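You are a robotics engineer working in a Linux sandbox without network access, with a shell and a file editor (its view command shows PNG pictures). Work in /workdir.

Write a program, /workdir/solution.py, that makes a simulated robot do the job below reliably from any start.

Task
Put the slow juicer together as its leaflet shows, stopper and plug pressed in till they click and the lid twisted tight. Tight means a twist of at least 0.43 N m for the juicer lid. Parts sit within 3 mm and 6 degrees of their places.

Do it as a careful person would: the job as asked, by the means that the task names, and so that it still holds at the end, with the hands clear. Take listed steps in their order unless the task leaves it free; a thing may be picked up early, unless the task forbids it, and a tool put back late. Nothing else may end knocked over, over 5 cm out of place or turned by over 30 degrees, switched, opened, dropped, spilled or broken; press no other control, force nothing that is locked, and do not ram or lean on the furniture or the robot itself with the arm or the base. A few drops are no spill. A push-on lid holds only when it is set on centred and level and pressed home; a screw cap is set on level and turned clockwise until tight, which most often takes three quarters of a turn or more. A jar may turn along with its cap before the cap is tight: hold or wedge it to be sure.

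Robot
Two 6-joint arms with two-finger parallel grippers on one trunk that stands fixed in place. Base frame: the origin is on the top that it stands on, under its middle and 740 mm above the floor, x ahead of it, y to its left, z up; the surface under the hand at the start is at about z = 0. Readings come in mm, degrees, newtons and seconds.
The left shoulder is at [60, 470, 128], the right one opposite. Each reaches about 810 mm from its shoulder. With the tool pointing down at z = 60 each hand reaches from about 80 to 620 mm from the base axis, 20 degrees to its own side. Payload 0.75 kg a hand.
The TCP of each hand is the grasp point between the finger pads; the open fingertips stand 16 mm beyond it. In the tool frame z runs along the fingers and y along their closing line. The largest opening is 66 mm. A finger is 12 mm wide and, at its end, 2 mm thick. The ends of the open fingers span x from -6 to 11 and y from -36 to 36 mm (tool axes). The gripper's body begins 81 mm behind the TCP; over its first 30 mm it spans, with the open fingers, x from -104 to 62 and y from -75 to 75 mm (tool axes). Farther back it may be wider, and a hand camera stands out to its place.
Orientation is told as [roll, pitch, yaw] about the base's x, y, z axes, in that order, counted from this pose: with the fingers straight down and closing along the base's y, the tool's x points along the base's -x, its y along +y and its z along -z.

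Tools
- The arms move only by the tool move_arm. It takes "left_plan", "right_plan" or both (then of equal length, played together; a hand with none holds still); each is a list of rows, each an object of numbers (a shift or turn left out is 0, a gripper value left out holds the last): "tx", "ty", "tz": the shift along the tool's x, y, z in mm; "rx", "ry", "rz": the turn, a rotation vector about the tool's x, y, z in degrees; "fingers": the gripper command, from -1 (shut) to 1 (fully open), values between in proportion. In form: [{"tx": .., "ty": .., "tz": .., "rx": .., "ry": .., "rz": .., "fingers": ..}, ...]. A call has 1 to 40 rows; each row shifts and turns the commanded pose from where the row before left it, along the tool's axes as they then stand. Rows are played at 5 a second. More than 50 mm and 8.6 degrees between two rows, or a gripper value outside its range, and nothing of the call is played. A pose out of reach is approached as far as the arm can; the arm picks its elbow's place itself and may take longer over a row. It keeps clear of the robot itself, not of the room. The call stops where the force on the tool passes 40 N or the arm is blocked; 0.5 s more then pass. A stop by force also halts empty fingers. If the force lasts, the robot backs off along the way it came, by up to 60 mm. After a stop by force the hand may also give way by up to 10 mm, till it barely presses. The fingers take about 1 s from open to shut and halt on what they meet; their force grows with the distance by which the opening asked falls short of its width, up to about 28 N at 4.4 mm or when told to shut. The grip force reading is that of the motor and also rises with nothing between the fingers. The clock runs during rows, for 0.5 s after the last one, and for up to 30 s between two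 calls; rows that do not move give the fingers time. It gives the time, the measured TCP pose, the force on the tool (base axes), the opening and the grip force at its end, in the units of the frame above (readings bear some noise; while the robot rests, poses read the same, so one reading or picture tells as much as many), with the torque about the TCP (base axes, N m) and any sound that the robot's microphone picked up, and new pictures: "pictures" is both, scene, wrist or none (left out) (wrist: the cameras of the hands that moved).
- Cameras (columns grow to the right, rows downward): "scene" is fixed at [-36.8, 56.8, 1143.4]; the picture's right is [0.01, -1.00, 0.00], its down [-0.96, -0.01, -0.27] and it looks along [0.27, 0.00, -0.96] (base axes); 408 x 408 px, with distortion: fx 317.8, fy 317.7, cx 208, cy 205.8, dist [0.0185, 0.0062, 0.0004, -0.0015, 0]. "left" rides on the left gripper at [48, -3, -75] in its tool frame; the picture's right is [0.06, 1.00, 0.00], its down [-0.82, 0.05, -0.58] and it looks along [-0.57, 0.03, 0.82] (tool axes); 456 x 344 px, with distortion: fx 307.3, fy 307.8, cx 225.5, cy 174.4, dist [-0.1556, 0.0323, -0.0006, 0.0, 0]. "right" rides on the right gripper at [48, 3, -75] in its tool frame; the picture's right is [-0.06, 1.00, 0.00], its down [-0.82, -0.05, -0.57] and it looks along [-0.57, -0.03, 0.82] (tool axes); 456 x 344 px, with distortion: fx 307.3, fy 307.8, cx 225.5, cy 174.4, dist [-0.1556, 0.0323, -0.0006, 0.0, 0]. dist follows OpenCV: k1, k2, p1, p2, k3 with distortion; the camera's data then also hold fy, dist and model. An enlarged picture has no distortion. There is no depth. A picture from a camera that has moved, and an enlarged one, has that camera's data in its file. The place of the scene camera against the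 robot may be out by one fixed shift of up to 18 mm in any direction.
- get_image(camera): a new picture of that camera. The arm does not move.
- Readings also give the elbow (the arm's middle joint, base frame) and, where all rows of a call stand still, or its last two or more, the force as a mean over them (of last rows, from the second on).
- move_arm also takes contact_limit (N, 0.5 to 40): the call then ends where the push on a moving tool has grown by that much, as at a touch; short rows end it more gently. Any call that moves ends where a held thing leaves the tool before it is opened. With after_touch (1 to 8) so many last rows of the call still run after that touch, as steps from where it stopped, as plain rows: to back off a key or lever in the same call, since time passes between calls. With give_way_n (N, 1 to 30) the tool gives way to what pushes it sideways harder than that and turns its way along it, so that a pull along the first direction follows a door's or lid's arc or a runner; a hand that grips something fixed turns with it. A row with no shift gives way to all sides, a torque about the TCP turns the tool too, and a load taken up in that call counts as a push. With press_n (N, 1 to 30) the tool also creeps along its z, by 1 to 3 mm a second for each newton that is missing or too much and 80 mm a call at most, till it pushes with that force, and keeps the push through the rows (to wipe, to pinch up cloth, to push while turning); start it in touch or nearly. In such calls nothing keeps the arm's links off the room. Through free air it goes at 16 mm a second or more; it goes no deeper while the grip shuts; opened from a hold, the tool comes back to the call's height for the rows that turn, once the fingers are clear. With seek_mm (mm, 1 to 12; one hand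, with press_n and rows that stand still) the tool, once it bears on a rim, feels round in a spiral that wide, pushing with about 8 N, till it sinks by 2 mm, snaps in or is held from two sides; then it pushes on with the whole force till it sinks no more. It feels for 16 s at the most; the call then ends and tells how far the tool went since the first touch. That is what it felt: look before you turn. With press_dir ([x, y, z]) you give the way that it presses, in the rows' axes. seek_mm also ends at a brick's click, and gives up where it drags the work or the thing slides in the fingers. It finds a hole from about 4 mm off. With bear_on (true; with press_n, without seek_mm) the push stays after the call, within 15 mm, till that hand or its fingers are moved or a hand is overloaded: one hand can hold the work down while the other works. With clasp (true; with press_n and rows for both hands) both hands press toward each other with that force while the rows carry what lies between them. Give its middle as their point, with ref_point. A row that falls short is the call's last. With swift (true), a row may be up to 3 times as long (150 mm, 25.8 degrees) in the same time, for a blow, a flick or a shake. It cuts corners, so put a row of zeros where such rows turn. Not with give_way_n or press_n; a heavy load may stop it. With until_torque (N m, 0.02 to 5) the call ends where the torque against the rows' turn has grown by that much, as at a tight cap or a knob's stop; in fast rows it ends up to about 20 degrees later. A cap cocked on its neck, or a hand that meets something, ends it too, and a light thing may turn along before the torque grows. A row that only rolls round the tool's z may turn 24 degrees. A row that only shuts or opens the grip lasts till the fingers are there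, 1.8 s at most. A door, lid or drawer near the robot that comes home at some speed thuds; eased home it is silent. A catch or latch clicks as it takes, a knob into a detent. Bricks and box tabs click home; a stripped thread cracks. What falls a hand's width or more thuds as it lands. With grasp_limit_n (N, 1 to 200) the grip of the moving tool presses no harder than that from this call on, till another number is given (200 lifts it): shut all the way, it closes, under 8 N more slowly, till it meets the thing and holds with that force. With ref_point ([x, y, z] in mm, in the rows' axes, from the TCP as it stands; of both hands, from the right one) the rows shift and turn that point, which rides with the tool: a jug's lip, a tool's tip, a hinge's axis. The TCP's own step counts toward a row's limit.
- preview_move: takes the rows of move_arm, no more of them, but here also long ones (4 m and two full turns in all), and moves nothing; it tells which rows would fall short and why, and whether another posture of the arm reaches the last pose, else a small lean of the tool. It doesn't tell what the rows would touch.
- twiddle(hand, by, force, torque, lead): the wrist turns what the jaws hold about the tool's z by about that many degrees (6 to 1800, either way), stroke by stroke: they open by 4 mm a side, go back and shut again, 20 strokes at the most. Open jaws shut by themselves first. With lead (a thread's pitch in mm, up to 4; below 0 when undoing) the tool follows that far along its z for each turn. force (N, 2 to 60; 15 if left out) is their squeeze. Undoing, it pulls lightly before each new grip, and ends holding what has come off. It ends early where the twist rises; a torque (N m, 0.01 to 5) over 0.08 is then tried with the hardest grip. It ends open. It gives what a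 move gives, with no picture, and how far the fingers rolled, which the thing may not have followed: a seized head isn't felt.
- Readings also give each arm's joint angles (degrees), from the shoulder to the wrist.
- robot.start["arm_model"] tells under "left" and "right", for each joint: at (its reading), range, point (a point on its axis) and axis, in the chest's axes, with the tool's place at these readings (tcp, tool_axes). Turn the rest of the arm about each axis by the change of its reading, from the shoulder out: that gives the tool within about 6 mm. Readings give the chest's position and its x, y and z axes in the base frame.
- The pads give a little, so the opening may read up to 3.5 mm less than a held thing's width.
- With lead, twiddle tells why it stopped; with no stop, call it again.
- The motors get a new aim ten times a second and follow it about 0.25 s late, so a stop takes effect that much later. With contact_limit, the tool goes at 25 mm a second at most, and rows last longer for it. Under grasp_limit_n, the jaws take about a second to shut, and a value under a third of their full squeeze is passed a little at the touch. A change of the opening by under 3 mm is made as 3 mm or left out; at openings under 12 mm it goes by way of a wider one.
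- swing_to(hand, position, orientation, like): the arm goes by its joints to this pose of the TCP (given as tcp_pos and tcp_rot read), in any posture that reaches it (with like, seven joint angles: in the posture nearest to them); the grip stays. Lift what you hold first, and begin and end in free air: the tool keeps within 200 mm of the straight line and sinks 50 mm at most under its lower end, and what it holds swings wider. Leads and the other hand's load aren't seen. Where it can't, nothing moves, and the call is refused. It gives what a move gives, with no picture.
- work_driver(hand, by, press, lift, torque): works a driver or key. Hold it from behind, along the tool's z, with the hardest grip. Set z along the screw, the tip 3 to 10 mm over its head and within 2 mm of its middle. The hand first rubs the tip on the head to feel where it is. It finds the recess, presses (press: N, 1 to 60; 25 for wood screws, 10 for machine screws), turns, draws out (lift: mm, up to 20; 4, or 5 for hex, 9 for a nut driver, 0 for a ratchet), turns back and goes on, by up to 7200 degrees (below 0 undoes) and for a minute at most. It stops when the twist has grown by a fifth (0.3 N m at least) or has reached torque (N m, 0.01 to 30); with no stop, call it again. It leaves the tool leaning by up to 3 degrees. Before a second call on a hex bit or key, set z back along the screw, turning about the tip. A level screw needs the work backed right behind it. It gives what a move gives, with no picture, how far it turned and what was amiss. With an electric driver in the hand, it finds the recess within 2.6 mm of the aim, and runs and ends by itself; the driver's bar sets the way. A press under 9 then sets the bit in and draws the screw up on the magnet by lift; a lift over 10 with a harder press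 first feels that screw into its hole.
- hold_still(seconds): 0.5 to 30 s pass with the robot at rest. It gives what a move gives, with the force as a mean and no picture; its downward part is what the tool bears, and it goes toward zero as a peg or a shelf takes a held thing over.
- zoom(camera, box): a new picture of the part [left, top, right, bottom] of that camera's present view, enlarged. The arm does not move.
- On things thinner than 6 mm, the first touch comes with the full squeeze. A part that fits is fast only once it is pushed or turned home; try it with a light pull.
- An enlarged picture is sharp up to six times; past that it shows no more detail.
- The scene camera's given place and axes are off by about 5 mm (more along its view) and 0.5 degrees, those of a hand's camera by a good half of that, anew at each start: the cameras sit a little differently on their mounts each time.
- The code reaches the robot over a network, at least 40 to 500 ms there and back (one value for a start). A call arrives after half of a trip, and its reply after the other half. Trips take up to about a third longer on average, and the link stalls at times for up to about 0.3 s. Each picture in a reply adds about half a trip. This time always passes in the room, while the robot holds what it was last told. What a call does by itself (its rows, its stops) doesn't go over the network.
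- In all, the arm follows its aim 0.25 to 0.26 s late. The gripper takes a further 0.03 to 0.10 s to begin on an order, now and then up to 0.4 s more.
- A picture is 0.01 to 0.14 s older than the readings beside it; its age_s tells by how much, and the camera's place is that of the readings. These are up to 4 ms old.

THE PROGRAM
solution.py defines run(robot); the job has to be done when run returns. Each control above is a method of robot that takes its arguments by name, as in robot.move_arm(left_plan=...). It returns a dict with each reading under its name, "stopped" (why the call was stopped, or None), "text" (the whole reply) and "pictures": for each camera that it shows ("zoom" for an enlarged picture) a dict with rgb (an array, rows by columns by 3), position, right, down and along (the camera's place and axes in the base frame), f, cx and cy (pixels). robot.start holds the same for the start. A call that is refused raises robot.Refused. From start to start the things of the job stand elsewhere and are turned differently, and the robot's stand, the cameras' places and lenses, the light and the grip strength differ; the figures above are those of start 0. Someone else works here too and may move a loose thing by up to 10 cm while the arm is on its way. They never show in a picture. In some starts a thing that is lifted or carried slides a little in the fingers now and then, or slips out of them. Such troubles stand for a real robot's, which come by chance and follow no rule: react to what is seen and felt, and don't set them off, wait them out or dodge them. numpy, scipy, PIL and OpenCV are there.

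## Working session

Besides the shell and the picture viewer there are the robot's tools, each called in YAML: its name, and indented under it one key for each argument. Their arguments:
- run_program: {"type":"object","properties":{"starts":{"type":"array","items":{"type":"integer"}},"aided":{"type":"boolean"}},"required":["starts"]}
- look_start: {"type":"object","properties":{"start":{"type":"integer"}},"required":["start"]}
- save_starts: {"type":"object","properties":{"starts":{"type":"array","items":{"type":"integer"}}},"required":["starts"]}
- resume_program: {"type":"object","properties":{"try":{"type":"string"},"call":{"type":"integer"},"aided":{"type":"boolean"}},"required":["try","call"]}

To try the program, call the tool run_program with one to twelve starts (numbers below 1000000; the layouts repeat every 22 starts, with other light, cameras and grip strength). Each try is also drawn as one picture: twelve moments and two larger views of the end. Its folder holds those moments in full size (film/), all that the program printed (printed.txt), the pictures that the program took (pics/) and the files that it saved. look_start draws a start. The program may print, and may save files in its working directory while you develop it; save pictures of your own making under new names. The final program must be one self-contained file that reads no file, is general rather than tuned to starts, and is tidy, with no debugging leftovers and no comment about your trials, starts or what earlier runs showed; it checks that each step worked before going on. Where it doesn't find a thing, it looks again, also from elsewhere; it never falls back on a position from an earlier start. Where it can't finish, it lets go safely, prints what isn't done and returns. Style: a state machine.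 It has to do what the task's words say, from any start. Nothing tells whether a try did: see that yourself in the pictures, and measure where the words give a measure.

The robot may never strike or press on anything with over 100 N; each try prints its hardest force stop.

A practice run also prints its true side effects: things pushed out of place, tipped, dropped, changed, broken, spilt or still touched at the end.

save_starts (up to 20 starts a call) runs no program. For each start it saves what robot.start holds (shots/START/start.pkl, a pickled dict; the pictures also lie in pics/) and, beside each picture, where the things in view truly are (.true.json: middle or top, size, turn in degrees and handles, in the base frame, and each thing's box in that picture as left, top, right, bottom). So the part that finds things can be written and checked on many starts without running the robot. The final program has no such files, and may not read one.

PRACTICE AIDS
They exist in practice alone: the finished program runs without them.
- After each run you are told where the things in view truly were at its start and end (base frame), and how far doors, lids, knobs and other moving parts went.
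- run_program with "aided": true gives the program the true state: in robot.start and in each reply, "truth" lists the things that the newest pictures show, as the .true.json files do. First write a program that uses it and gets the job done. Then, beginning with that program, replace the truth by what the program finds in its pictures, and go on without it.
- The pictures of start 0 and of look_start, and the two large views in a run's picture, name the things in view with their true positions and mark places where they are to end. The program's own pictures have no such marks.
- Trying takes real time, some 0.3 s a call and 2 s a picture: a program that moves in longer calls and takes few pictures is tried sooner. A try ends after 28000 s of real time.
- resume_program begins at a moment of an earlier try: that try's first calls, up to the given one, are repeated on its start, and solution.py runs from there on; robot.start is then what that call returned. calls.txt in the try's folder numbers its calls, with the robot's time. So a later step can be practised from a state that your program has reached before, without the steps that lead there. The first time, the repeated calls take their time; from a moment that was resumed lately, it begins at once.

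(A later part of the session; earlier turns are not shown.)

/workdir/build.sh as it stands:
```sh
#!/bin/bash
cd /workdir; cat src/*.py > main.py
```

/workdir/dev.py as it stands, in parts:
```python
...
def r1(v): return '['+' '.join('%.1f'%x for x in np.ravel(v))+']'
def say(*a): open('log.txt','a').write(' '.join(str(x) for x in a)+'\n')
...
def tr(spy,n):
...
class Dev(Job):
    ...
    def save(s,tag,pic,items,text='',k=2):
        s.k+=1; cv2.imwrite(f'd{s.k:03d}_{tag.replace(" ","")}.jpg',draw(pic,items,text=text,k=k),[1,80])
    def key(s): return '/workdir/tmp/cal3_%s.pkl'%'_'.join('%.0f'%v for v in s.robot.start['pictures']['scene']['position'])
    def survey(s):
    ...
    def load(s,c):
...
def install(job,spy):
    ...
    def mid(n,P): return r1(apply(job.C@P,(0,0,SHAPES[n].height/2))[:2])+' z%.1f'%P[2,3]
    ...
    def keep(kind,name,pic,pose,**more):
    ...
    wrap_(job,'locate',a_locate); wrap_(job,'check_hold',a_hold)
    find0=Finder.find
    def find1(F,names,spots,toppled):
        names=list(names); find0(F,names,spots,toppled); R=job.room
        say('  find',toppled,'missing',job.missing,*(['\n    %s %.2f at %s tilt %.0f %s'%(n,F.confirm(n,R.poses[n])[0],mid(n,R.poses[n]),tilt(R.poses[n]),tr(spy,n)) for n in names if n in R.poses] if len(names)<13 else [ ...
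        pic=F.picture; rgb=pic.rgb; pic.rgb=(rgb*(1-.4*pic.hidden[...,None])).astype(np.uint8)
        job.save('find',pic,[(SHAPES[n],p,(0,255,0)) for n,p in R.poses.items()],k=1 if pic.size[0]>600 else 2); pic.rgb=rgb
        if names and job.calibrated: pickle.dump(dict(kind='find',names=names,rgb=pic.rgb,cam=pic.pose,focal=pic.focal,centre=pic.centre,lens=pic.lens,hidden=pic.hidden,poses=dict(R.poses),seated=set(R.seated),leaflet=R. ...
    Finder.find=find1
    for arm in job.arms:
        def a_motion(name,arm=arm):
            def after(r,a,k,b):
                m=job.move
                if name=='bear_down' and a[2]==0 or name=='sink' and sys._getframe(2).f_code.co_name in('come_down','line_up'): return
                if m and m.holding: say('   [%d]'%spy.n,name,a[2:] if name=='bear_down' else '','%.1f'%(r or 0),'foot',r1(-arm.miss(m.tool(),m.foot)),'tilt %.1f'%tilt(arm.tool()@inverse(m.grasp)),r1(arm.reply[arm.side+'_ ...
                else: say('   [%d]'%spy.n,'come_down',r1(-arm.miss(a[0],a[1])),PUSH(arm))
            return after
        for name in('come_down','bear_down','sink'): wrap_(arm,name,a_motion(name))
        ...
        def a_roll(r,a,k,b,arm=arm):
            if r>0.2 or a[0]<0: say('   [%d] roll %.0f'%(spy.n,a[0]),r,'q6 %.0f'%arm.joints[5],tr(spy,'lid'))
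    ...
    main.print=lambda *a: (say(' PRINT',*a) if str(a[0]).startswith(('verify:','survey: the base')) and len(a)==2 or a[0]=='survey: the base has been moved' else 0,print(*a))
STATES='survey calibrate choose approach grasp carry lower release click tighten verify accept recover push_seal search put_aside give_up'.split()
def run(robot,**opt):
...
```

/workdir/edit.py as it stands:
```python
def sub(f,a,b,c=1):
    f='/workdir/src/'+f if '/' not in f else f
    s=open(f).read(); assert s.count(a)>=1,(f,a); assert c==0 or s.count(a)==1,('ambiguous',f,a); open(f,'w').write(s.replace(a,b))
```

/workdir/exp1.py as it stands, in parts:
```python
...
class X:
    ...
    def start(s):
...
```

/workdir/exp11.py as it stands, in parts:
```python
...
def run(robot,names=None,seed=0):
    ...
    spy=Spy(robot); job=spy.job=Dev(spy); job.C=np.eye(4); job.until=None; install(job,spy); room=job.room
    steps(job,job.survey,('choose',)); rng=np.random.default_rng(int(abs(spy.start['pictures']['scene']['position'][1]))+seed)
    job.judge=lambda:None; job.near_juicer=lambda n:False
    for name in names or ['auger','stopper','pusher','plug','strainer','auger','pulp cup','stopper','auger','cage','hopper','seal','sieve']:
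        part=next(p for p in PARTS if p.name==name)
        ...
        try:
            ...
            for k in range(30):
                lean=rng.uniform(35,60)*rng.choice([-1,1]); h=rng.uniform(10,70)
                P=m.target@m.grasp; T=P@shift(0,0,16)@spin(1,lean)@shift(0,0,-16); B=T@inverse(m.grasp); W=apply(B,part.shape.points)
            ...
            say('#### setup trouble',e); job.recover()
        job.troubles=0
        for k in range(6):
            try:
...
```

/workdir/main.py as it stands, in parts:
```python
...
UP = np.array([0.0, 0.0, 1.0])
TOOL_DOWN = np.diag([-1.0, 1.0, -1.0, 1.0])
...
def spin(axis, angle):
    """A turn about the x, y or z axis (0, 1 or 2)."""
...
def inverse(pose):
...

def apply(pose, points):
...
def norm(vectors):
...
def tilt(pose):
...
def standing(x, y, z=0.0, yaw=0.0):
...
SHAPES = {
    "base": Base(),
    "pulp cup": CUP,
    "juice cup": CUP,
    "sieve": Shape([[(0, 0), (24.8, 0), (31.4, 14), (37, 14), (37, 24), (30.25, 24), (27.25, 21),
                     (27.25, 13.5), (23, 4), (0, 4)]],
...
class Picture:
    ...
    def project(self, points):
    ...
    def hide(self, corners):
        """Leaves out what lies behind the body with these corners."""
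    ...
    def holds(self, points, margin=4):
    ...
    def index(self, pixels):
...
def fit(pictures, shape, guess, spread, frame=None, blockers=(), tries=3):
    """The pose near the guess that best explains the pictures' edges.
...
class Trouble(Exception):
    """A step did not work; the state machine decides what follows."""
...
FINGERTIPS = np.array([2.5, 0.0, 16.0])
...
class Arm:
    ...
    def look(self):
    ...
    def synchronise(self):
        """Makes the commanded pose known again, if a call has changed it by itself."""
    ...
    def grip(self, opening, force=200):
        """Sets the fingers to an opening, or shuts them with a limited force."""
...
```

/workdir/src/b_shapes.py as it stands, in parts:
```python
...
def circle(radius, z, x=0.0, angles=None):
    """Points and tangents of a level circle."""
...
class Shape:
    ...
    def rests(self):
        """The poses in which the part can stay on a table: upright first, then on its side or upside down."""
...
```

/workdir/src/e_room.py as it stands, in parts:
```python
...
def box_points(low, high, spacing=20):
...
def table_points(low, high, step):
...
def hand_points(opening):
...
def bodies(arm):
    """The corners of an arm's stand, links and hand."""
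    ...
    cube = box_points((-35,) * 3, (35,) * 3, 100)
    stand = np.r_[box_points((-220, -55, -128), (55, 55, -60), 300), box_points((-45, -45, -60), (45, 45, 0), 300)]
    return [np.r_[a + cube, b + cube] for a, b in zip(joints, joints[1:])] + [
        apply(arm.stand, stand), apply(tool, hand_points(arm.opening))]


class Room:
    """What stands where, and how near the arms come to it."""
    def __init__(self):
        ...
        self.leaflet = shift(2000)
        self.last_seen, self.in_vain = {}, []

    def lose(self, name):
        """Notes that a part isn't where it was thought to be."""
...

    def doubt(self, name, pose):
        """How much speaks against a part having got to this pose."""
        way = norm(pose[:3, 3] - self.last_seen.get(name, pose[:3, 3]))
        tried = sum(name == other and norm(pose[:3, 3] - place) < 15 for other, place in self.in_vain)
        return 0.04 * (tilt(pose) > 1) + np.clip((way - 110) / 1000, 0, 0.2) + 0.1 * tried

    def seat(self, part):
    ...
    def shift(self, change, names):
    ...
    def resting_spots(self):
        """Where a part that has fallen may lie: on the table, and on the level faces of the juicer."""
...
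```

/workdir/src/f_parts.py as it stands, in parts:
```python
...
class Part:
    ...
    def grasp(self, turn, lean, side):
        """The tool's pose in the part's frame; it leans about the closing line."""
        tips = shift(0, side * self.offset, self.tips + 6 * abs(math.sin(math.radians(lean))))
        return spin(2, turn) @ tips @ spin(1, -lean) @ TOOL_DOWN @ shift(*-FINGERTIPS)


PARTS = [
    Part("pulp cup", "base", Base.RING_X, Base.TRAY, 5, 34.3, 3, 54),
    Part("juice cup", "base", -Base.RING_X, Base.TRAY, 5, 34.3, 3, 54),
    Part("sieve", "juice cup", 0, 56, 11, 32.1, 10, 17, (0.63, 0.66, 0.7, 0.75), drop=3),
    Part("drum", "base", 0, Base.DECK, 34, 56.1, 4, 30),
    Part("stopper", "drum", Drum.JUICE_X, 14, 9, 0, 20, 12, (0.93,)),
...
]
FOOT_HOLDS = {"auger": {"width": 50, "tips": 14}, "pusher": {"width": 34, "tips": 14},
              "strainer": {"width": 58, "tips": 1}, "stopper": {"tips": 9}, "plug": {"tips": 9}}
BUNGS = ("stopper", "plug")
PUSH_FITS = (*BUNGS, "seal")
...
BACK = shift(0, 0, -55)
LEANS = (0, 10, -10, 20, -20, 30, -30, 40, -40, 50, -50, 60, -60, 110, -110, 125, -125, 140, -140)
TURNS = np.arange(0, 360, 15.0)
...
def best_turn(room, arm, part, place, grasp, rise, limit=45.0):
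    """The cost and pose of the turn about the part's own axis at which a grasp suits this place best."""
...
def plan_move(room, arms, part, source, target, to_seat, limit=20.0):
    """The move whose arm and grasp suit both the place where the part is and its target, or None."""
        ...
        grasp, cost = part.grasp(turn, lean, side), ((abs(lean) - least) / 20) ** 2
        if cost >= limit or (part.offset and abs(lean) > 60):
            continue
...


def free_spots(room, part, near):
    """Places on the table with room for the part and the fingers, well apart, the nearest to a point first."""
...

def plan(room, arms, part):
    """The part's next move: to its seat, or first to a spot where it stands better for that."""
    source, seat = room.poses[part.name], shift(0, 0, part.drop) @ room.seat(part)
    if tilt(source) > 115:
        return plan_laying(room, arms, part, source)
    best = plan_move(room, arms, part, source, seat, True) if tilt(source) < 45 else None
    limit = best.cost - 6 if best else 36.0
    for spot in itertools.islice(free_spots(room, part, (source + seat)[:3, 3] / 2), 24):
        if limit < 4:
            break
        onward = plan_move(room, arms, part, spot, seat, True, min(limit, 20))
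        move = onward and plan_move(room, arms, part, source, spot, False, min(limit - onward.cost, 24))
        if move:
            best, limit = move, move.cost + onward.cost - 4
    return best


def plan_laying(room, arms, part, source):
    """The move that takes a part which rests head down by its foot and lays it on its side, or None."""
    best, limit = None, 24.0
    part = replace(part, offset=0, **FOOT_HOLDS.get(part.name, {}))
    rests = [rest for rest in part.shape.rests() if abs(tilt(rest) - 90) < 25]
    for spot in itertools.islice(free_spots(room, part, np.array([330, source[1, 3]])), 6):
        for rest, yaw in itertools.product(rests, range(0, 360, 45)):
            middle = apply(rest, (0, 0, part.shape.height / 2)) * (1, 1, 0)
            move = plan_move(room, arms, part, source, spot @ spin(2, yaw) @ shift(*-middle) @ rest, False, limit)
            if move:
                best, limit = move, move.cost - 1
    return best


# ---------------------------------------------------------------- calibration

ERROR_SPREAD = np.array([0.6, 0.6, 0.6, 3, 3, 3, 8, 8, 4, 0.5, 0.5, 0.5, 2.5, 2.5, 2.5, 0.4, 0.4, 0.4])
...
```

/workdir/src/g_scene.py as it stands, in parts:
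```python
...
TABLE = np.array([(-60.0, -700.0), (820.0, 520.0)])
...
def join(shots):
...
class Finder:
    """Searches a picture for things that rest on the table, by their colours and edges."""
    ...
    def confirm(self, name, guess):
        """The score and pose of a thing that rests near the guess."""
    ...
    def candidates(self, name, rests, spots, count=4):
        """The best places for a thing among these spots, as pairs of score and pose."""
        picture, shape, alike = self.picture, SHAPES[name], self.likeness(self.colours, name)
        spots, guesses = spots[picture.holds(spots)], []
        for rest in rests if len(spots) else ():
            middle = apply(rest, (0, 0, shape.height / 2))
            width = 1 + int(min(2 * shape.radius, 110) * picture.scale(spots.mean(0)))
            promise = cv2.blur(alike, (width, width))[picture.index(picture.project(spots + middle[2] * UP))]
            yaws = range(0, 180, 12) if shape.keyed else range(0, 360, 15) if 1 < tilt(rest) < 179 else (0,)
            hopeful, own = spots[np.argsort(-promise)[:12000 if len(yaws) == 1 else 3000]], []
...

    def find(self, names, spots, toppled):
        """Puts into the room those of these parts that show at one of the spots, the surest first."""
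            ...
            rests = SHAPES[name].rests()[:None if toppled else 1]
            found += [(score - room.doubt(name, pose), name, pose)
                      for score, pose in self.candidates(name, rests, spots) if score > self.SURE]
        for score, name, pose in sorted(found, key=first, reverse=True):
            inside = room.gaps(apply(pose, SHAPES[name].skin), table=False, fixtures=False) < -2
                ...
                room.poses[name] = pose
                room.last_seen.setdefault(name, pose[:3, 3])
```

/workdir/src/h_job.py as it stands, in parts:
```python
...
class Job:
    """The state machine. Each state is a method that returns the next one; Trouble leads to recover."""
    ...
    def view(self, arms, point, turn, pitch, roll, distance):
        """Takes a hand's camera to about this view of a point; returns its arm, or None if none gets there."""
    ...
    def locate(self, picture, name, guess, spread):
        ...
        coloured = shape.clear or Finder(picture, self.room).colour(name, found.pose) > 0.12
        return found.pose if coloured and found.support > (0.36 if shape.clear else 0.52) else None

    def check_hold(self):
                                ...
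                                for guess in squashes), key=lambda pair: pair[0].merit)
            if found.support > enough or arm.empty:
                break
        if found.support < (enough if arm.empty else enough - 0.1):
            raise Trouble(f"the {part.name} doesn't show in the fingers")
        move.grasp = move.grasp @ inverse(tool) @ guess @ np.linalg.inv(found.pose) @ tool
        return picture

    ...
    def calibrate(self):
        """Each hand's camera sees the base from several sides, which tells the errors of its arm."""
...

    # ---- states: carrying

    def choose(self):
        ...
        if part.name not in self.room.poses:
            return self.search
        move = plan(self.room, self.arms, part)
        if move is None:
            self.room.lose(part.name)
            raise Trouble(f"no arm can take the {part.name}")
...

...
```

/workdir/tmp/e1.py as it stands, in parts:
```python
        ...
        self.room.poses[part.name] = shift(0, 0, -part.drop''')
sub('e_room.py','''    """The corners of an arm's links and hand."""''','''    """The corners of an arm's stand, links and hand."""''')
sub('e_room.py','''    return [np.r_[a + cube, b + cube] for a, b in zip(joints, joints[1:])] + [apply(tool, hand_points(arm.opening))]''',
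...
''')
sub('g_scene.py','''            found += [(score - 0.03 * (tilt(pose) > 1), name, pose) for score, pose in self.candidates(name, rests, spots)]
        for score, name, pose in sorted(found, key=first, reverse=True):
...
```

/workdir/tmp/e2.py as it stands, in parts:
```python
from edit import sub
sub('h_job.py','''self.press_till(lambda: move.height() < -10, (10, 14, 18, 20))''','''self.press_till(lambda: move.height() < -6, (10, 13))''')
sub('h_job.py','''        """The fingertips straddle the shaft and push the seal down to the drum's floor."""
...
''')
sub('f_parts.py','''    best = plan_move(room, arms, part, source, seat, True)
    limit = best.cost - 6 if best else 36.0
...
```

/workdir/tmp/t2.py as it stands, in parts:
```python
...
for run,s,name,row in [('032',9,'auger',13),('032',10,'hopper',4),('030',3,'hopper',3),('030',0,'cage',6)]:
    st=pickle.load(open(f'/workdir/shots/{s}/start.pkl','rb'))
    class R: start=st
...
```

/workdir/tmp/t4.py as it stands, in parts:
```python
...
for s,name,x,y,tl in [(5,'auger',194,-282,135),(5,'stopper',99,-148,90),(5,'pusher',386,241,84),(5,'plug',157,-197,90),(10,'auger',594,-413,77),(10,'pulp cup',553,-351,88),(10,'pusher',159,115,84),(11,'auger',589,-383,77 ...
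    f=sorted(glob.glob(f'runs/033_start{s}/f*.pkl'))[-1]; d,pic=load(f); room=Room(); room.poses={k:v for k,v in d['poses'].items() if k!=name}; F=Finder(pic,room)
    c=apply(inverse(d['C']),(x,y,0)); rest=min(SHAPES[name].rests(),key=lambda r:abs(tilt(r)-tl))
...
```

View /workdir/tmp/a.jpg

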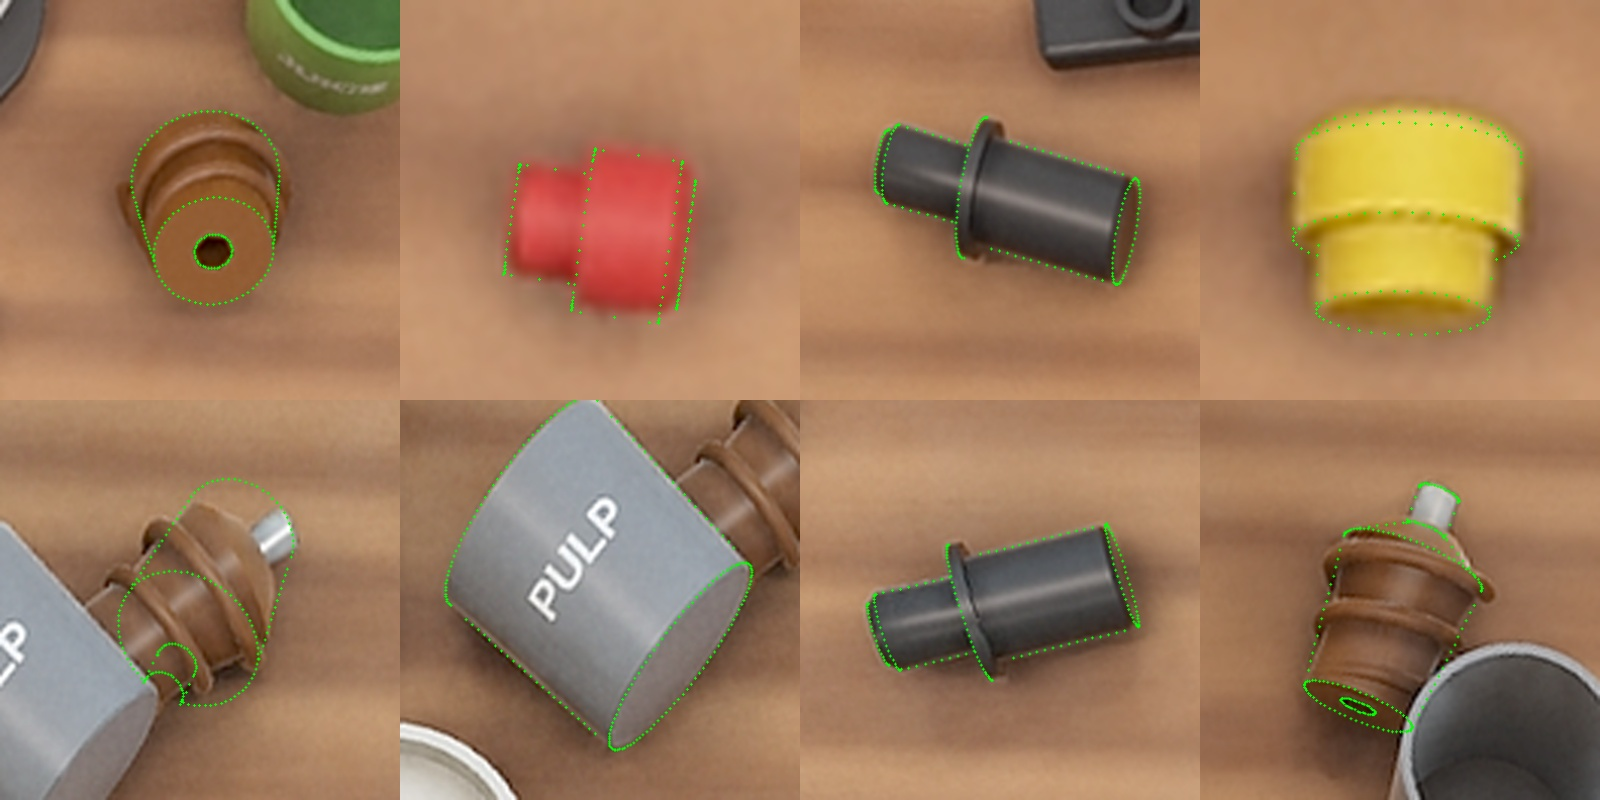

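```bash
cd /workdir && cat > tmp/e3.py <<'EOF'
from edit import sub
import re
s=open('src/f_parts.py').read()
a=s.index('def plan(room, arms, part):'); b=s.index('# ---------------------------------------------------------------- calibration')
s=s[:a]+'''def plan(room, arms, part):
    """The part's next move: to its seat, or first to a spot where it stands better for that; None if there is none."""
    source, seat = room.poses[part.name], shift(0, 0, part.drop) @ room.seat(part)
    best = plan_move(room, arms, part, source, seat, True) if tilt(source) < 45 else None
    limit = best.cost - 6 if best else 36.0
    for spot in itertools.islice(free_spots(room, part, (source + seat)[:3, 3] / 2), 24 * (tilt(source) < 115)):
        if limit < 4:
            break
        onward = plan_move(room, arms, part, spot, seat, True, min(limit, 20))
        move = onward and plan_move(room, arms, part, source, spot, False, min(limit - onward.cost, 24))
        if move:
            best, limit = move, move.cost + onward.cost - 4
    if tilt(source) > 45:
        return plan_laying(room, arms, part, source, 2 * best.cost - 12 if best else 40.0) or best
    return best


def plan_laying(room, arms, part, source, limit):
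    """The move that lays a toppled part on its side such that it can then be stood up, or None."""
    best, across = None, replace(part, offset=0, **BODY_HOLDS[part.name]) if part.name in BODY_HOLDS else part
    rest = min(part.shape.rests(), key=lambda pose: abs(tilt(pose) - 90))
    rest = shift(*apply(rest, (0, 0, part.shape.height / 2)) * (-1, -1, 0)) @ rest
    for spot in itertools.islice(free_spots(room, part, np.array([380, -400 if source[1, 3] < 0 else 300])), 10):
        for yaw in range(0, 360, 30) if limit > 4 else ():
            lying = spot @ spin(2, yaw) @ rest
            onward = plan_move(room, arms, part, lying, spot, False, min(limit, 20) / 2)
            move = onward and plan_move(room, arms, across, source, lying, False, limit - 2 * onward.cost)
            if move:
                best, limit = move, move.cost + 2 * onward.cost - 2
    return best


'''+s[b:]
open('src/f_parts.py','w').write(s)
sub('f_parts.py','''FOOT_HOLDS = {"auger": {"width": 50, "tips": 14}, "pusher": {"width": 34, "tips": 14},
              "strainer": {"width": 58, "tips": 1}, "stopper": {"tips": 9}, "plug": {"tips": 9}}
''','''# How the fingers take a toppled part across its body.
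BODY_HOLDS = {"auger": {"width": 50, "tips": 15}, "pusher": {"width": 34, "tips": 22}, "stopper": {"tips": 9},
              "plug": {"tips": 9}, "strainer": {"width": 58, "tips": 1}, "sieve": {"width": 56, "tips": 2}}
''')
sub('f_parts.py','''LEANS = (0, 10, -10, 20, -20, 30, -30, 40, -40, 50, -50, 60, -60, 110, -110, 125, -125, 140, -140)''',
'''LEANS = [0] + [side * lean for lean in (10, 20, 30, 40, 50, 60, 75, 90, 105, 120, 135, 150) for side in (1, -1)]''')
sub('f_parts.py','''        tips = shift(0, side * self.offset, self.tips + 6 * abs(math.sin(math.radians(lean))))
        return spin(2, turn) @ tips @ spin(1, -lean) @ TOOL_DOWN @ shift(*-FINGERTIPS)''','''        tips = shift(0, side * self.offset, self.tips + 6 * abs(math.sin(math.radians(lean))))
        return spin(2, turn) @ tips @ spin(1, -lean) @ TOOL_DOWN @ shift(*3 * (abs(lean) > 60) * UP - FINGERTIPS)''')
sub('f_parts.py','if cost >= limit or (part.offset and abs(lean) > 60):','if cost >= limit or abs(lean) > 60 and (part.offset or least < 60):')
sub('e_room.py','''        self.last_seen, self.in_vain = {}, []
''','''        self.last_seen, self.in_vain, self.strayed = {}, [], set()
''')
sub('e_room.py','''        way = norm(pose[:3, 3] - self.last_seen.get(name, pose[:3, 3]))
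        tried = sum(name == other and norm(pose[:3, 3] - place) < 15 for other, place in self.in_vain)
        return 0.04 * (tilt(pose) > 1) + np.clip((way - 110) / 1000, 0, 0.2) + 0.1 * tried
''','''        doubt = np.clip((norm(places - self.last_seen.get(name, places)) - 110) / 1000, 0, 0.25)
        return doubt + sum(0.1 * (norm(places - place) < 30) for other, place in self.in_vain if other == name)
''')
sub('e_room.py','''    def doubt(self, name, pose):
        """How much speaks against a part having got to this pose."""''','''    def doubt(self, name, places):
        """How much speaks against a part having got to these places."""''')
sub('e_room.py','''    stand = np.r_[box_points((-220, -55, -128), (55, 55, -60), 300), box_points((-45, -45, -60), (45, 45, 0), 300)]
    return [np.r_[a + cube, b + cube] for a, b in zip(joints, joints[1:])] + [
        apply(arm.stand, stand), apply(tool, hand_points(arm.opening))]''','''    stand = np.r_[box_points((-220, -55, -128), (55, 55, -60), 300), cube, circle(100, -116)[0]]
    return [np.r_[a + cube, b + cube] for a, b in zip(joints, joints[1:])] + [
        apply(arm.stand, stand), apply(tool, hand_points(arm.opening))]''')
sub('g_scene.py','''        spots, guesses = spots[picture.holds(spots)], []
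''','''        spots, guesses, unexplained = spots[picture.holds(spots)], [], alike.copy()
        for other, pose in self.room.blockers("base"):
            hull = cv2.convexHull(picture.project(apply(pose, other.points)).astype(np.int32))
            cv2.fillConvexPoly(unexplained, hull, 0.1)
''')
sub('g_scene.py','''            promise = cv2.blur(alike, (width, width))[picture.index(picture.project(spots + middle[2] * UP))]
''','''            promise = cv2.blur(unexplained, (width, width))[picture.index(picture.project(spots + middle[2] * UP))]
            promise *= 1 - 3 * self.room.doubt(name, spots)
''')
sub('g_scene.py','''            found += [(score - room.doubt(name, pose), name, pose)
                      for score, pose in self.candidates(name, rests, spots) if score > self.SURE]
''','''            found += [(score - room.doubt(name, pose[:3, 3]), name, pose)
                      for score, pose in self.candidates(name, rests, spots) if score > self.SURE - 0.06 * toppled]
''')
sub('g_scene.py','''                room.last_seen.setdefault(name, pose[:3, 3])
''','''                room.last_seen.setdefault(name, pose[:3, 3])
                if toppled:
                    room.strayed.add(name)


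def best_rest(finders, name, spots):
    """The score and pose of the way to rest at one of these spots that best explains several pictures of a part."""
    shape, blockers, best = SHAPES[name], finders[0].room.blockers(name), (0.0, None)
    guesses = [guess for finder in finders for rest in shape.rests() for guess in finder.candidates(name, [rest], spots, 2)]
    for _, guess in sorted(guesses, key=first)[-14:]:
        found = fit([finder.picture for finder in finders], shape, guess, (3, 3, 3, 5, 5, 6),
                    shift(*apply(guess, (0, 0, shape.height / 2))), blockers)
        colour = np.mean([finder.colour(name, found.pose) for finder in finders])
        best = max(best, (found.merit * (0.4 + colour), found.pose), key=first)
    return best
''')
sub('h_job.py','''    # ---- states: carrying
''','''    def inspect(self):
        """A hand's camera looks from three sides at a part that has strayed, to see how it rests."""
        room, part, finders = self.room, self.next_part, []
        middle = apply(room.poses[part.name], (0, 0, part.shape.height / 2))
        for turn in (-110, 0, 110):
            arm = self.view(self.arms, middle, turn, 0, 0, 230)
            if arm:
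                finders.append(Finder(arm.look(), room))
        room.strayed.discard(part.name)
        if not finders:
            return self.choose
        room.lose(part.name)
        spots = room.resting_spots()
        score, pose = best_rest(finders, part.name, spots[norm((spots - middle)[:, :2]) < 50])
        if score < Finder.SURE - 0.06:
            raise Trouble(f"the {part.name} is not where it seemed to be")
        room.in_vain.pop()
        room.poses[part.name], room.last_seen[part.name] = pose, pose[:3, 3]
        return self.choose

    # ---- states: carrying
''')
sub('h_job.py','''            return self.search
        move = plan(''','''            return self.search
        if part.name in self.room.strayed:
            return self.inspect
        move = plan(''')
sub('h_job.py','''        return found.pose if coloured and found.support > (0.36 if shape.clear else 0.52) else None''',
'''        return found.pose if coloured and found.support > (0.36 if shape.clear or tilt(guess) > 45 else 0.52) else None''')
sub('h_job.py','''        if found.support < (enough if arm.empty else enough - 0.1):
            raise Trouble(f"the {part.name} doesn't show in the fingers")
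        move.grasp = move.grasp @ inverse(tool) @ guess @ np.linalg.inv(found.pose) @ tool
''','''        if found.support >= (enough if arm.empty else enough - 0.1):
            move.grasp = move.grasp @ inverse(tool) @ guess @ np.linalg.inv(found.pose) @ tool
        elif move.to_seat or arm.empty:
            raise Trouble(f"the {part.name} doesn't show in the fingers")
''')
sub('h_job.py','''            if found.support > enough or arm.empty:''','''            if found.support > enough or arm.empty or tilt(move.source) > 45:''')
sub('./dev.py',"search put_aside","search inspect put_aside")
sub('./dev.py',"    Finder.find=find1\n","""    Finder.find=find1
    rest0=main.best_rest
    def rest1(Fs,name,spots):
        t0=time.time(); r=rest0(Fs,name,spots); P=r[1]
        for F in Fs: job.save(name+'_inspect',F.picture,[(SHAPES[name],P,(0,255,0))] if P is not None else [],'%.2f'%r[0]); keep('inspect',name,F.picture,P,spots=spots)
        say('  inspect',name,len(Fs),'%.2f'%r[0],P is not None and (mid(name,P),round(tilt(P))),tr(spy,name),'%.0fs'%(time.time()-t0)); return r
    main.best_rest=rest1
""")
s=open('exp11.py').read()
a=s.index('        job.troubles=0\n')
s=s[:a]+'''        job.troubles=0; room.seated=set(); type(job).next_part=part; room.seat=lambda p: standing(330,-300,0) if 0 else Room.seat(room,PARTS[4 if 0 else 0])
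        state=job.survey; n=0
        while n<40 and job.troubles<5:
            n+=1
            try:
                if state.__name__=='choose' and name in room.poses and name not in room.strayed:
                    P=room.poses[name]; spy.get_image(camera='scene'); t=spy.truth[name]
                    say('####',name,'truth',r1(t['centre']),t['tilt'],'seen',r1(apply(job.C@P,(0,0,part.shape.height/2))),round(tilt(P)))
                    if tilt(P)<30: break
                    t0=time.time(); state=state(); m=job.move; say('#### plan',m.arm.side,'lean %.0f to tilt %.0f cost %.1f %.0fs'%(180-tilt(m.grasp),tilt(m.target),m.cost,time.time()-t0))
                else: state=state()
            except Trouble as e:
                job.troubles+=1; say('#### trouble',e); state=job.recover
        if job.move.holding: job.move.arm.synchronise(); job.move.arm.grip(66); job.move.holding=False
    say('END')
'''
s=s.replace("; room.seated=set(); type(job).next_part=part; room.seat=lambda p: standing(330,-300,0) if 0 else Room.seat(room,PARTS[4 if 0 else 0])","; type(job).next_part=part; room.seat=lambda p: room.poses['base']@shift(0,0,p.z if p.parent=='base' and p.x==0 else 130)")
s=s.replace("job.near_juicer=lambda n:False","job.near_juicer=lambda n:False; room.strayed.clear()")
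s=s.replace("['auger','stopper','pusher','plug','strainer','auger','pulp cup','stopper','auger','cage','hopper','seal','sieve']","['auger','stopper','pusher','plug','strainer','auger','pulp cup','stopper','auger','pusher']")
s=s.replace("lean=rng.uniform(35,60)*rng.choice([-1,1]); h=rng.uniform(10,70)","lean=rng.uniform(40,65)*rng.choice([-1,1]); h=rng.uniform(5,50)")
open('exp11.py','w').write(s)
EOF
python tmp/e3.py && ./build.sh && python lint.py | tail -3; cat > tmp/t5.py <<'EOF'
import sys; sys.path.insert(0,'/workdir')
from t_base import *
for s,name,x,y,tl in [(5,'auger',194,-282,135),(5,'stopper',99,-148,90),(5,'pusher',386,241,84),(5,'plug',157,-197,90),(10,'auger',594,-413,77),(10,'pulp cup',553,-351,88),(10,'pusher',159,115,84),(11,'auger',589,-383,77)]:
    st=pickle.load(open(f'/workdir/shots/{s}/start.pkl','rb'))
    class R: start=st
    job=Job(R); c=pickle.load(open('/workdir/tmp/cal3_%s.pkl'%'_'.join('%.0f'%v for v in st['pictures']['scene']['position']),'rb'))
    for a,e in zip(job.arms,c['errors']): a.calibrate(e)
    f=sorted(glob.glob(f'runs/033_start{s}/f*.pkl'))[-1]; d,pic=load(f); room=job.room; room.poses={k:v for k,v in d['poses'].items() if k!=name}; room.leaflet=d['leaflet']
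    for a in job.arms: pic.hide(bodies(a)[-2])
    F=Finder(pic,room); room.last_seen[name]=np.array([x+90,y-90,50.]); t0=time.time(); F.find([name],table_points(*TABLE,4),True); P=room.poses.get(name)
    print(name,(x,y,tl),P is not None and (apply(d['C']@P,(0,0,SHAPES[name].height/2)).round(),round(tilt(P)),'%.2f'%F.confirm(name,P)[0]),'%.0fs'%(time.time()-t0),end=' ')
    c=apply(inverse(d['C']),(x,y,0)); rest=min(SHAPES[name].rests(),key=lambda r:abs(tilt(r)-tl)); room.poses.pop(name,0)
    room.poses[name]=F.candidates(name,[rest],table_points(c[:2]-9,c[:2]+9,2))[0][1]; part=[p for p in PARTS if p.name==name][0]; room.seat=lambda p: room.poses['base']@shift(0,0,130)
    t0=time.time(); m=plan(room,job.arms,part); print(m and (m.arm.side,round(180-tilt(m.grasp)),round(tilt(m.target)),m.target[:2,3].round(),round(m.cost,1)),'%.0fs'%(time.time()-t0))
EOF
python tmp/t5.py
```

```text
unused globals set()
unused attrs set()
long []
auger (194, -282, 135) (array([ 193., -282.,   29.]), 135, '0.53') 3s ('right', 120, 77, array([332., 172.]), np.float64(3.8)) 2s
stopper (99, -148, 90) (array([  99., -152.,   11.]), 180, '0.42') 3s ('right', 90, 90, array([ 311., -389.]), np.float64(0.9)) 3s
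pusher (386, 241, 84) (array([388., 239.,  21.]), 84, '0.42') 2s ('left', 40, 0, array([350., 200.]), np.float64(1.3)) 0s
plug (157, -197, 90) (array([ 156., -197.,   14.]), 90, '0.47') 2s ('right', 75, 90, array([ 311., -389.]), np.float64(2.9)) 5s
auger (594, -413, 77) (array([ 585., -409.,   29.]), 135, '0.42') 3s ('right', 40, 0, array([ 470., -160.]), np.float64(1.6)) 0s
pulp cup (553, -351, 88) (array([ 552., -349.,   34.]), 88, '0.55') 3s None 1s
pusher (159, 115, 84) (array([159., 115.,  21.]), 84, '0.38') 2s ('left', 90, 84, array([530., 266.]), np.float64(0.3)) 1s
auger (589, -383, 77) (array([ 586., -382.,   26.]), 77, '0.47') 3s None 4s
```

```bash
cd /workdir && python - <<'EOF'
from edit import sub
sub('f_parts.py','''    best, across = None, replace(part, offset=0, **BODY_HOLDS[part.name]) if part.name in BODY_HOLDS else part
''','''    best, holds = None, [part]
    if part.name in BODY_HOLDS:
        holds = [replace(part, offset=0, **BODY_HOLDS[part.name])] + holds * (tilt(source) < 115)
''')
sub('f_parts.py','''            move = onward and plan_move(room, arms, across, source, lying, False, limit - 2 * onward.cost)
            if move:
                best, limit = move, move.cost + 2 * onward.cost - 2
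''','''            for hold in holds if onward else ():
                move = plan_move(room, arms, hold, source, lying, False, limit - 2 * onward.cost)
                if move:
                    best, limit = move, move.cost + 2 * onward.cost - 2
''')
sub('./tmp/t5.py',"'%.0fs'%(time.time()-t0))\n","""'%.0fs'%(time.time()-t0))
    if not m: print([(l,sd,round(best_turn(room,job.arms[0],part,room.poses[name],part.grasp(0,l,sd),30,99)[0],1)) for l in (40,50,60,75,90) for sd in(1,-1)],room.poses[name][:3,2],[(n,P[:3,3].round()) for n,P in room.poses.items() if norm(P[:3,3]-room.poses[name][:3,3])<150])
""")
sub('./tmp/t5.py',"[(5,'auger',194,-282,135),(5,'stopper',99,-148,90),(5,'pusher',386,241,84),(5,'plug',157,-197,90),(10,'auger',594,-413,77),(10,'pulp cup',553,-351,88),(10,'pusher',159,115,84),","[(10,'pulp cup',553,-351,88),")
EOF
./build.sh; python tmp/t5.py
```

```text
pulp cup (553, -351, 88) (array([ 552., -349.,   34.]), 88, '0.55') 3s None 1s
[(40, 1, inf), (40, -1, inf), (50, 1, inf), (50, -1, inf), (60, 1, inf), (60, -1, inf), (75, 1, inf), (75, -1, inf), (90, 1, inf), (90, -1, inf)] [0.68 0.73 0.04] [('auger', array([ 631., -370.,   23.])), ('hopper', array([ 460., -281.,   -0.])), ('seal', array([ 432., -396.,   -0.])), ('pulp cup', array([ 530., -377.,   33.]))]
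auger (589, -383, 77) (array([ 586., -382.,   26.]), 77, '0.47') 3s ('right', 75, 77, array([ 204., -118.]), np.float64(0.8)) 1s
```

run_program:
  starts: [5,10,11,9]
  aided: true

```text
start 5: the program crashed; ended at 1617 s after 690 calls; force stops 4, the hardest at 46 N; side effects: none; picture: runs/034_start5/film.png
truly, at the start (base frame, mm): juicer base middle [285.0, -52.0, 69.0], turned -93.0 degrees; juice cup middle [261.0, -330.0, 35.0], turned -107.0 degrees; pulp cup middle [242.0, -459.0, 35.0], turned 1.0 degrees; foam sieve middle [75.0, -294.0, 12.0], turned 123.0 degrees; juicer drum middle [460.0, 116.0, 25.0], turned -84.0 degrees; shaft seal middle [445.0, -127.0, 5.0], turned -67.0 degrees; wiper cage middle [387.0, -355.0, 28.0], turned -90.0 degrees; juice strainer middle [526.0, -365.0, 33.0], turned 171.0 degrees; juicer auger middle [353.0, -486.0, 35.0], turned 125.0 degrees; feed hopper middle [455.0, -229.0, 18.0], turned -95.0 degrees; food pusher middle [104.0, 128.0, 40.0], turned -88.0 degrees; drip stopper middle [120.0, -31.0, 11.0], turned 37.0 degrees; pulp plug middle [83.0, -102.0, 11.0], turned -142.0 degrees; juicer lid middle [235.0, 268.0, 46.0], turned -169.0 degrees; puzzle slider middle [325.0, 480.0, 14.0], turned -90.0 degrees; puzzle wheel middle [445.0, 535.0, 11.0], turned -90.0 degrees
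truly, at the end (base frame, mm): juicer base middle [285.0, -52.0, 69.0], turned -93.0 degrees; juice cup middle [261.0, -330.0, 35.0], turned -107.0 degrees; pulp cup middle [195.0, 65.0, 39.0], turned 48.0 degrees; foam sieve middle [75.0, -294.0, 12.0], turned 123.0 degrees; juicer drum middle [460.0, 116.0, 25.0], turned -84.0 degrees; shaft seal middle [445.0, -127.0, 5.0], turned -67.0 degrees; wiper cage middle [387.0, -355.0, 28.0], turned -90.0 degrees; juice strainer middle [522.0, -370.0, 33.0], turned 172.0 degrees; juicer auger middle [133.0, -137.0, 35.0], turned 136.0 degrees; feed hopper middle [455.0, -229.0, 18.0], turned -95.0 degrees; food pusher middle [357.0, 204.0, 77.0], turned -36.0 degrees; pulp plug middle [179.0, -436.0, 14.0], turned -153.0 degrees; juicer lid middle [311.0, 234.0, 46.0], turned -168.0 degrees; locking bone middle [235.0, 480.0, 11.0], turned -90.0 degrees; puzzle slider middle [325.0, 480.0, 14.0], turned -90.0 degrees; locking bone middle [235.0, 565.0, 11.0], turned -90.0 degrees
Traceback (most recent call last):
  File "/workdir/exp11.py", line 39, in run
    else: state=state()
                ~~~~~^^
  File "/workdir/dev.py", line 127, in g
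    try: return f()
                ~^^
  File "/workdir/main.py", line 1858, in recover
    arm.synchronise()
    ~~~~~~~~~~~~~~~^^
  File "/workdir/main.py", line 652, in synchronise
    self.note(self.robot.swing_to(hand=self.side, position=pose[:3, 3].tolist(), orientation=turn.tolist(),
              ~~~~~~~~~~~~~~~~~~~^^^^^^^^^^^^^^^^^^^^^^^^^^^^^^^^^^^^^^^^^^^^^^^^^^^^^^^^^^^^^^^^^^^^^^^^^^
  File "/workdir/dev.py", line 19, in f
    r=getattr(s._r,name)(**k); s.n+=1; s.take(r); s.t=r.get('time_s',s.t)
Refused: it found no way there; nothing moved

start 10: the program ran to its end; ended at 1709 s after 710 calls; force stops 0; side effects: none; picture: runs/034_start10/film.png
truly, at the start (base frame, mm): juicer base middle [320.0, -70.0, 69.0], turned -90.0 degrees; juice cup middle [262.0, -336.0, 35.0], turned -96.0 degrees; pulp cup middle [296.0, -445.0, 35.0], turned -127.0 degrees; foam sieve middle [184.0, -242.0, 12.0], turned -86.0 degrees; juicer drum middle [469.0, 189.0, 25.0], turned -90.0 degrees; shaft seal middle [98.0, -147.0, 5.0], turned 30.0 degrees; wiper cage middle [70.0, -268.0, 28.0], turned 88.0 degrees; juice strainer middle [417.0, -321.0, 33.0], turned 172.0 degrees; juicer auger middle [457.0, -475.0, 35.0], turned -162.0 degrees; feed hopper middle [466.0, -193.0, 18.0], turned -95.0 degrees; food pusher middle [122.0, -26.0, 40.0], turned -135.0 degrees; drip stopper middle [215.0, 110.0, 11.0], turned 7.0 degrees; pulp plug middle [176.0, -121.0, 11.0], turned 43.0 degrees; juicer lid middle [241.0, 258.0, 46.0], turned -98.0 degrees; puzzle slider middle [325.0, 480.0, 14.0], turned -90.0 degrees; locking bone middle [235.0, 480.0, 11.0], turned -90.0 degrees
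truly, at the end (base frame, mm): juicer base middle [320.0, -70.0, 69.0], turned -90.0 degrees; juice cup middle [260.0, -337.0, 35.0], turned -96.0 degrees; pulp cup middle [542.0, -385.0, 35.0], turned -132.0 degrees; foam sieve middle [184.0, -242.0, 12.0], turned -86.0 degrees; juicer drum middle [469.0, 189.0, 25.0], turned -90.0 degrees; shaft seal middle [98.0, -147.0, 5.0], turned 30.0 degrees; wiper cage middle [70.0, -268.0, 28.0], turned 88.0 degrees; juice strainer middle [362.0, -309.0, 33.0], turned 164.0 degrees; juicer auger middle [494.0, -423.0, 27.0], turned 87.0 degrees; feed hopper middle [466.0, -193.0, 18.0], turned -95.0 degrees; food pusher middle [166.0, 61.0, 40.0], turned 59.0 degrees; drip stopper middle [205.0, 140.0, 11.0], turned 169.0 degrees; pulp plug middle [187.0, -381.0, 11.0], turned -50.0 degrees; juicer lid middle [241.0, 258.0, 46.0], turned -98.0 degrees; feeder leaflet middle [429.0, -950.0, 133.0], turned -90.0 degrees; feeder cover middle [150.0, -715.0, 15.0], turned -90.0 degrees

start 11: the program ran to its end; ended at 1996 s after 891 calls; force stops 0; side effects: sj pusher on the floor; picture: runs/034_start11/film.png
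truly, at the start (base frame, mm): juicer base middle [316.0, -68.0, 69.0], turned -88.0 degrees; juice cup middle [201.0, -364.0, 35.0], turned -13.0 degrees; pulp cup middle [205.0, -494.0, 35.0], turned -75.0 degrees; foam sieve middle [139.0, -177.0, 12.0], turned 162.0 degrees; juicer drum middle [475.0, 190.0, 25.0], turned -90.0 degrees; shaft seal middle [146.0, -57.0, 5.0], turned -68.0 degrees; wiper cage middle [386.0, -331.0, 28.0], turned -106.0 degrees; juice strainer middle [650.0, -369.0, 33.0], turned 115.0 degrees; juicer auger middle [389.0, -454.0, 35.0], turned 111.0 degrees; feed hopper middle [475.0, -200.0, 18.0], turned -90.0 degrees; food pusher middle [142.0, 31.0, 40.0], turned 45.0 degrees; drip stopper middle [471.0, -40.0, 11.0], turned -68.0 degrees; pulp plug middle [284.0, -353.0, 11.0], turned -167.0 degrees; juicer lid middle [149.0, 243.0, 46.0], turned 113.0 degrees; puzzle slider middle [325.0, 480.0, 14.0], turned -90.0 degrees; locking bone middle [235.0, 480.0, 11.0], turned -90.0 degrees
truly, at the end (base frame, mm): juicer base middle [316.0, -68.0, 69.0], turned -88.0 degrees; juice cup middle [201.0, -364.0, 35.0], turned -14.0 degrees; pulp cup middle [369.0, -427.0, 34.0], turned -18.0 degrees; foam sieve middle [139.0, -177.0, 12.0], turned 162.0 degrees; juicer drum middle [475.0, 190.0, 25.0], turned -90.0 degrees; shaft seal middle [146.0, -57.0, 5.0], turned -68.0 degrees; wiper cage middle [328.0, -325.0, 28.0], turned -149.0 degrees; juice strainer middle [528.0, -451.0, 33.0], turned 168.0 degrees; juicer auger middle [261.0, -484.0, 26.0], turned -112.0 degrees; feed hopper middle [476.0, -200.0, 18.0], turned -89.0 degrees; food pusher middle [-290.0, 599.0, -719.0], turned 19.0 degrees; drip stopper middle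 [338.0, 153.0, 11.0], turned 72.0 degrees; pulp plug middle [234.0, -289.0, 11.0], turned -1.0 degrees; juicer lid middle [150.0, 244.0, 46.0], turned 113.0 degrees; feeder leaflet middle [429.0, -950.0, 133.0], turned -90.0 degrees; puzzle slider middle [325.0, 480.0, 14.0], turned -90.0 degrees

start 9: the program ran to its end; ended at 1541 s after 708 calls; force stops 0; side effects: none; picture: runs/034_start9/film.png
truly, at the start (base frame, mm): juicer base middle [361.0, -65.0, 69.0], turned -90.0 degrees; juice cup middle [267.0, -417.0, 35.0], turned -94.0 degrees; pulp cup middle [516.0, -340.0, 35.0], turned -160.0 degrees; foam sieve middle [217.0, -182.0, 12.0], turned 110.0 degrees; juicer drum middle [521.0, 203.0, 25.0], turned -90.0 degrees; shaft seal middle [228.0, -43.0, 5.0], turned -127.0 degrees; wiper cage middle [490.0, -500.0, 28.0], turned -118.0 degrees; juice strainer middle [649.0, -372.0, 33.0], turned 163.0 degrees; juicer auger middle [290.0, -329.0, 35.0], turned -88.0 degrees; feed hopper middle [514.0, -227.0, 18.0], turned -92.0 degrees; food pusher middle [307.0, 162.0, 40.0], turned -153.0 degrees; drip stopper middle [155.0, 61.0, 11.0], turned -20.0 degrees; pulp plug middle [245.0, 94.0, 11.0], turned 128.0 degrees; juicer lid middle [357.0, 317.0, 46.0], turned 116.0 degrees; locking bone middle [285.0, 480.0, 11.0], turned -90.0 degrees; puzzle slider middle [375.0, 480.0, 14.0], turned -90.0 degrees
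truly, at the end (base frame, mm): juicer base middle [361.0, -65.0, 69.0], turned -90.0 degrees; juice cup middle [267.0, -417.0, 35.0], turned -94.0 degrees; pulp cup middle [456.0, -365.0, 35.0], turned -149.0 degrees; foam sieve middle [217.0, -182.0, 12.0], turned 110.0 degrees; juicer drum middle [521.0, 203.0, 25.0], turned -90.0 degrees; shaft seal middle [228.0, -43.0, 5.0], turned -127.0 degrees; wiper cage middle [490.0, -500.0, 28.0], turned -118.0 degrees; juice strainer middle [493.0, -121.0, 33.0], turned -114.0 degrees; juicer auger middle [250.0, -304.0, 35.0], turned 152.0 degrees; feed hopper middle [512.0, -260.0, 18.0], turned -94.0 degrees; food pusher middle [290.0, 197.0, 40.0], turned 128.0 degrees; pulp plug middle [208.0, 76.0, 11.0], turned 8.0 degrees; juicer lid middle [357.0, 317.0, 46.0], turned 116.0 degrees; feeder cover middle [200.0, -715.0, 15.0], turned -90.0 degrees; nectar basin middle [200.0, -950.0, 34.0], turned -90.0 degrees; feeder leaflet middle [479.0, -950.0, 133.0], turned -90.0 degrees
```

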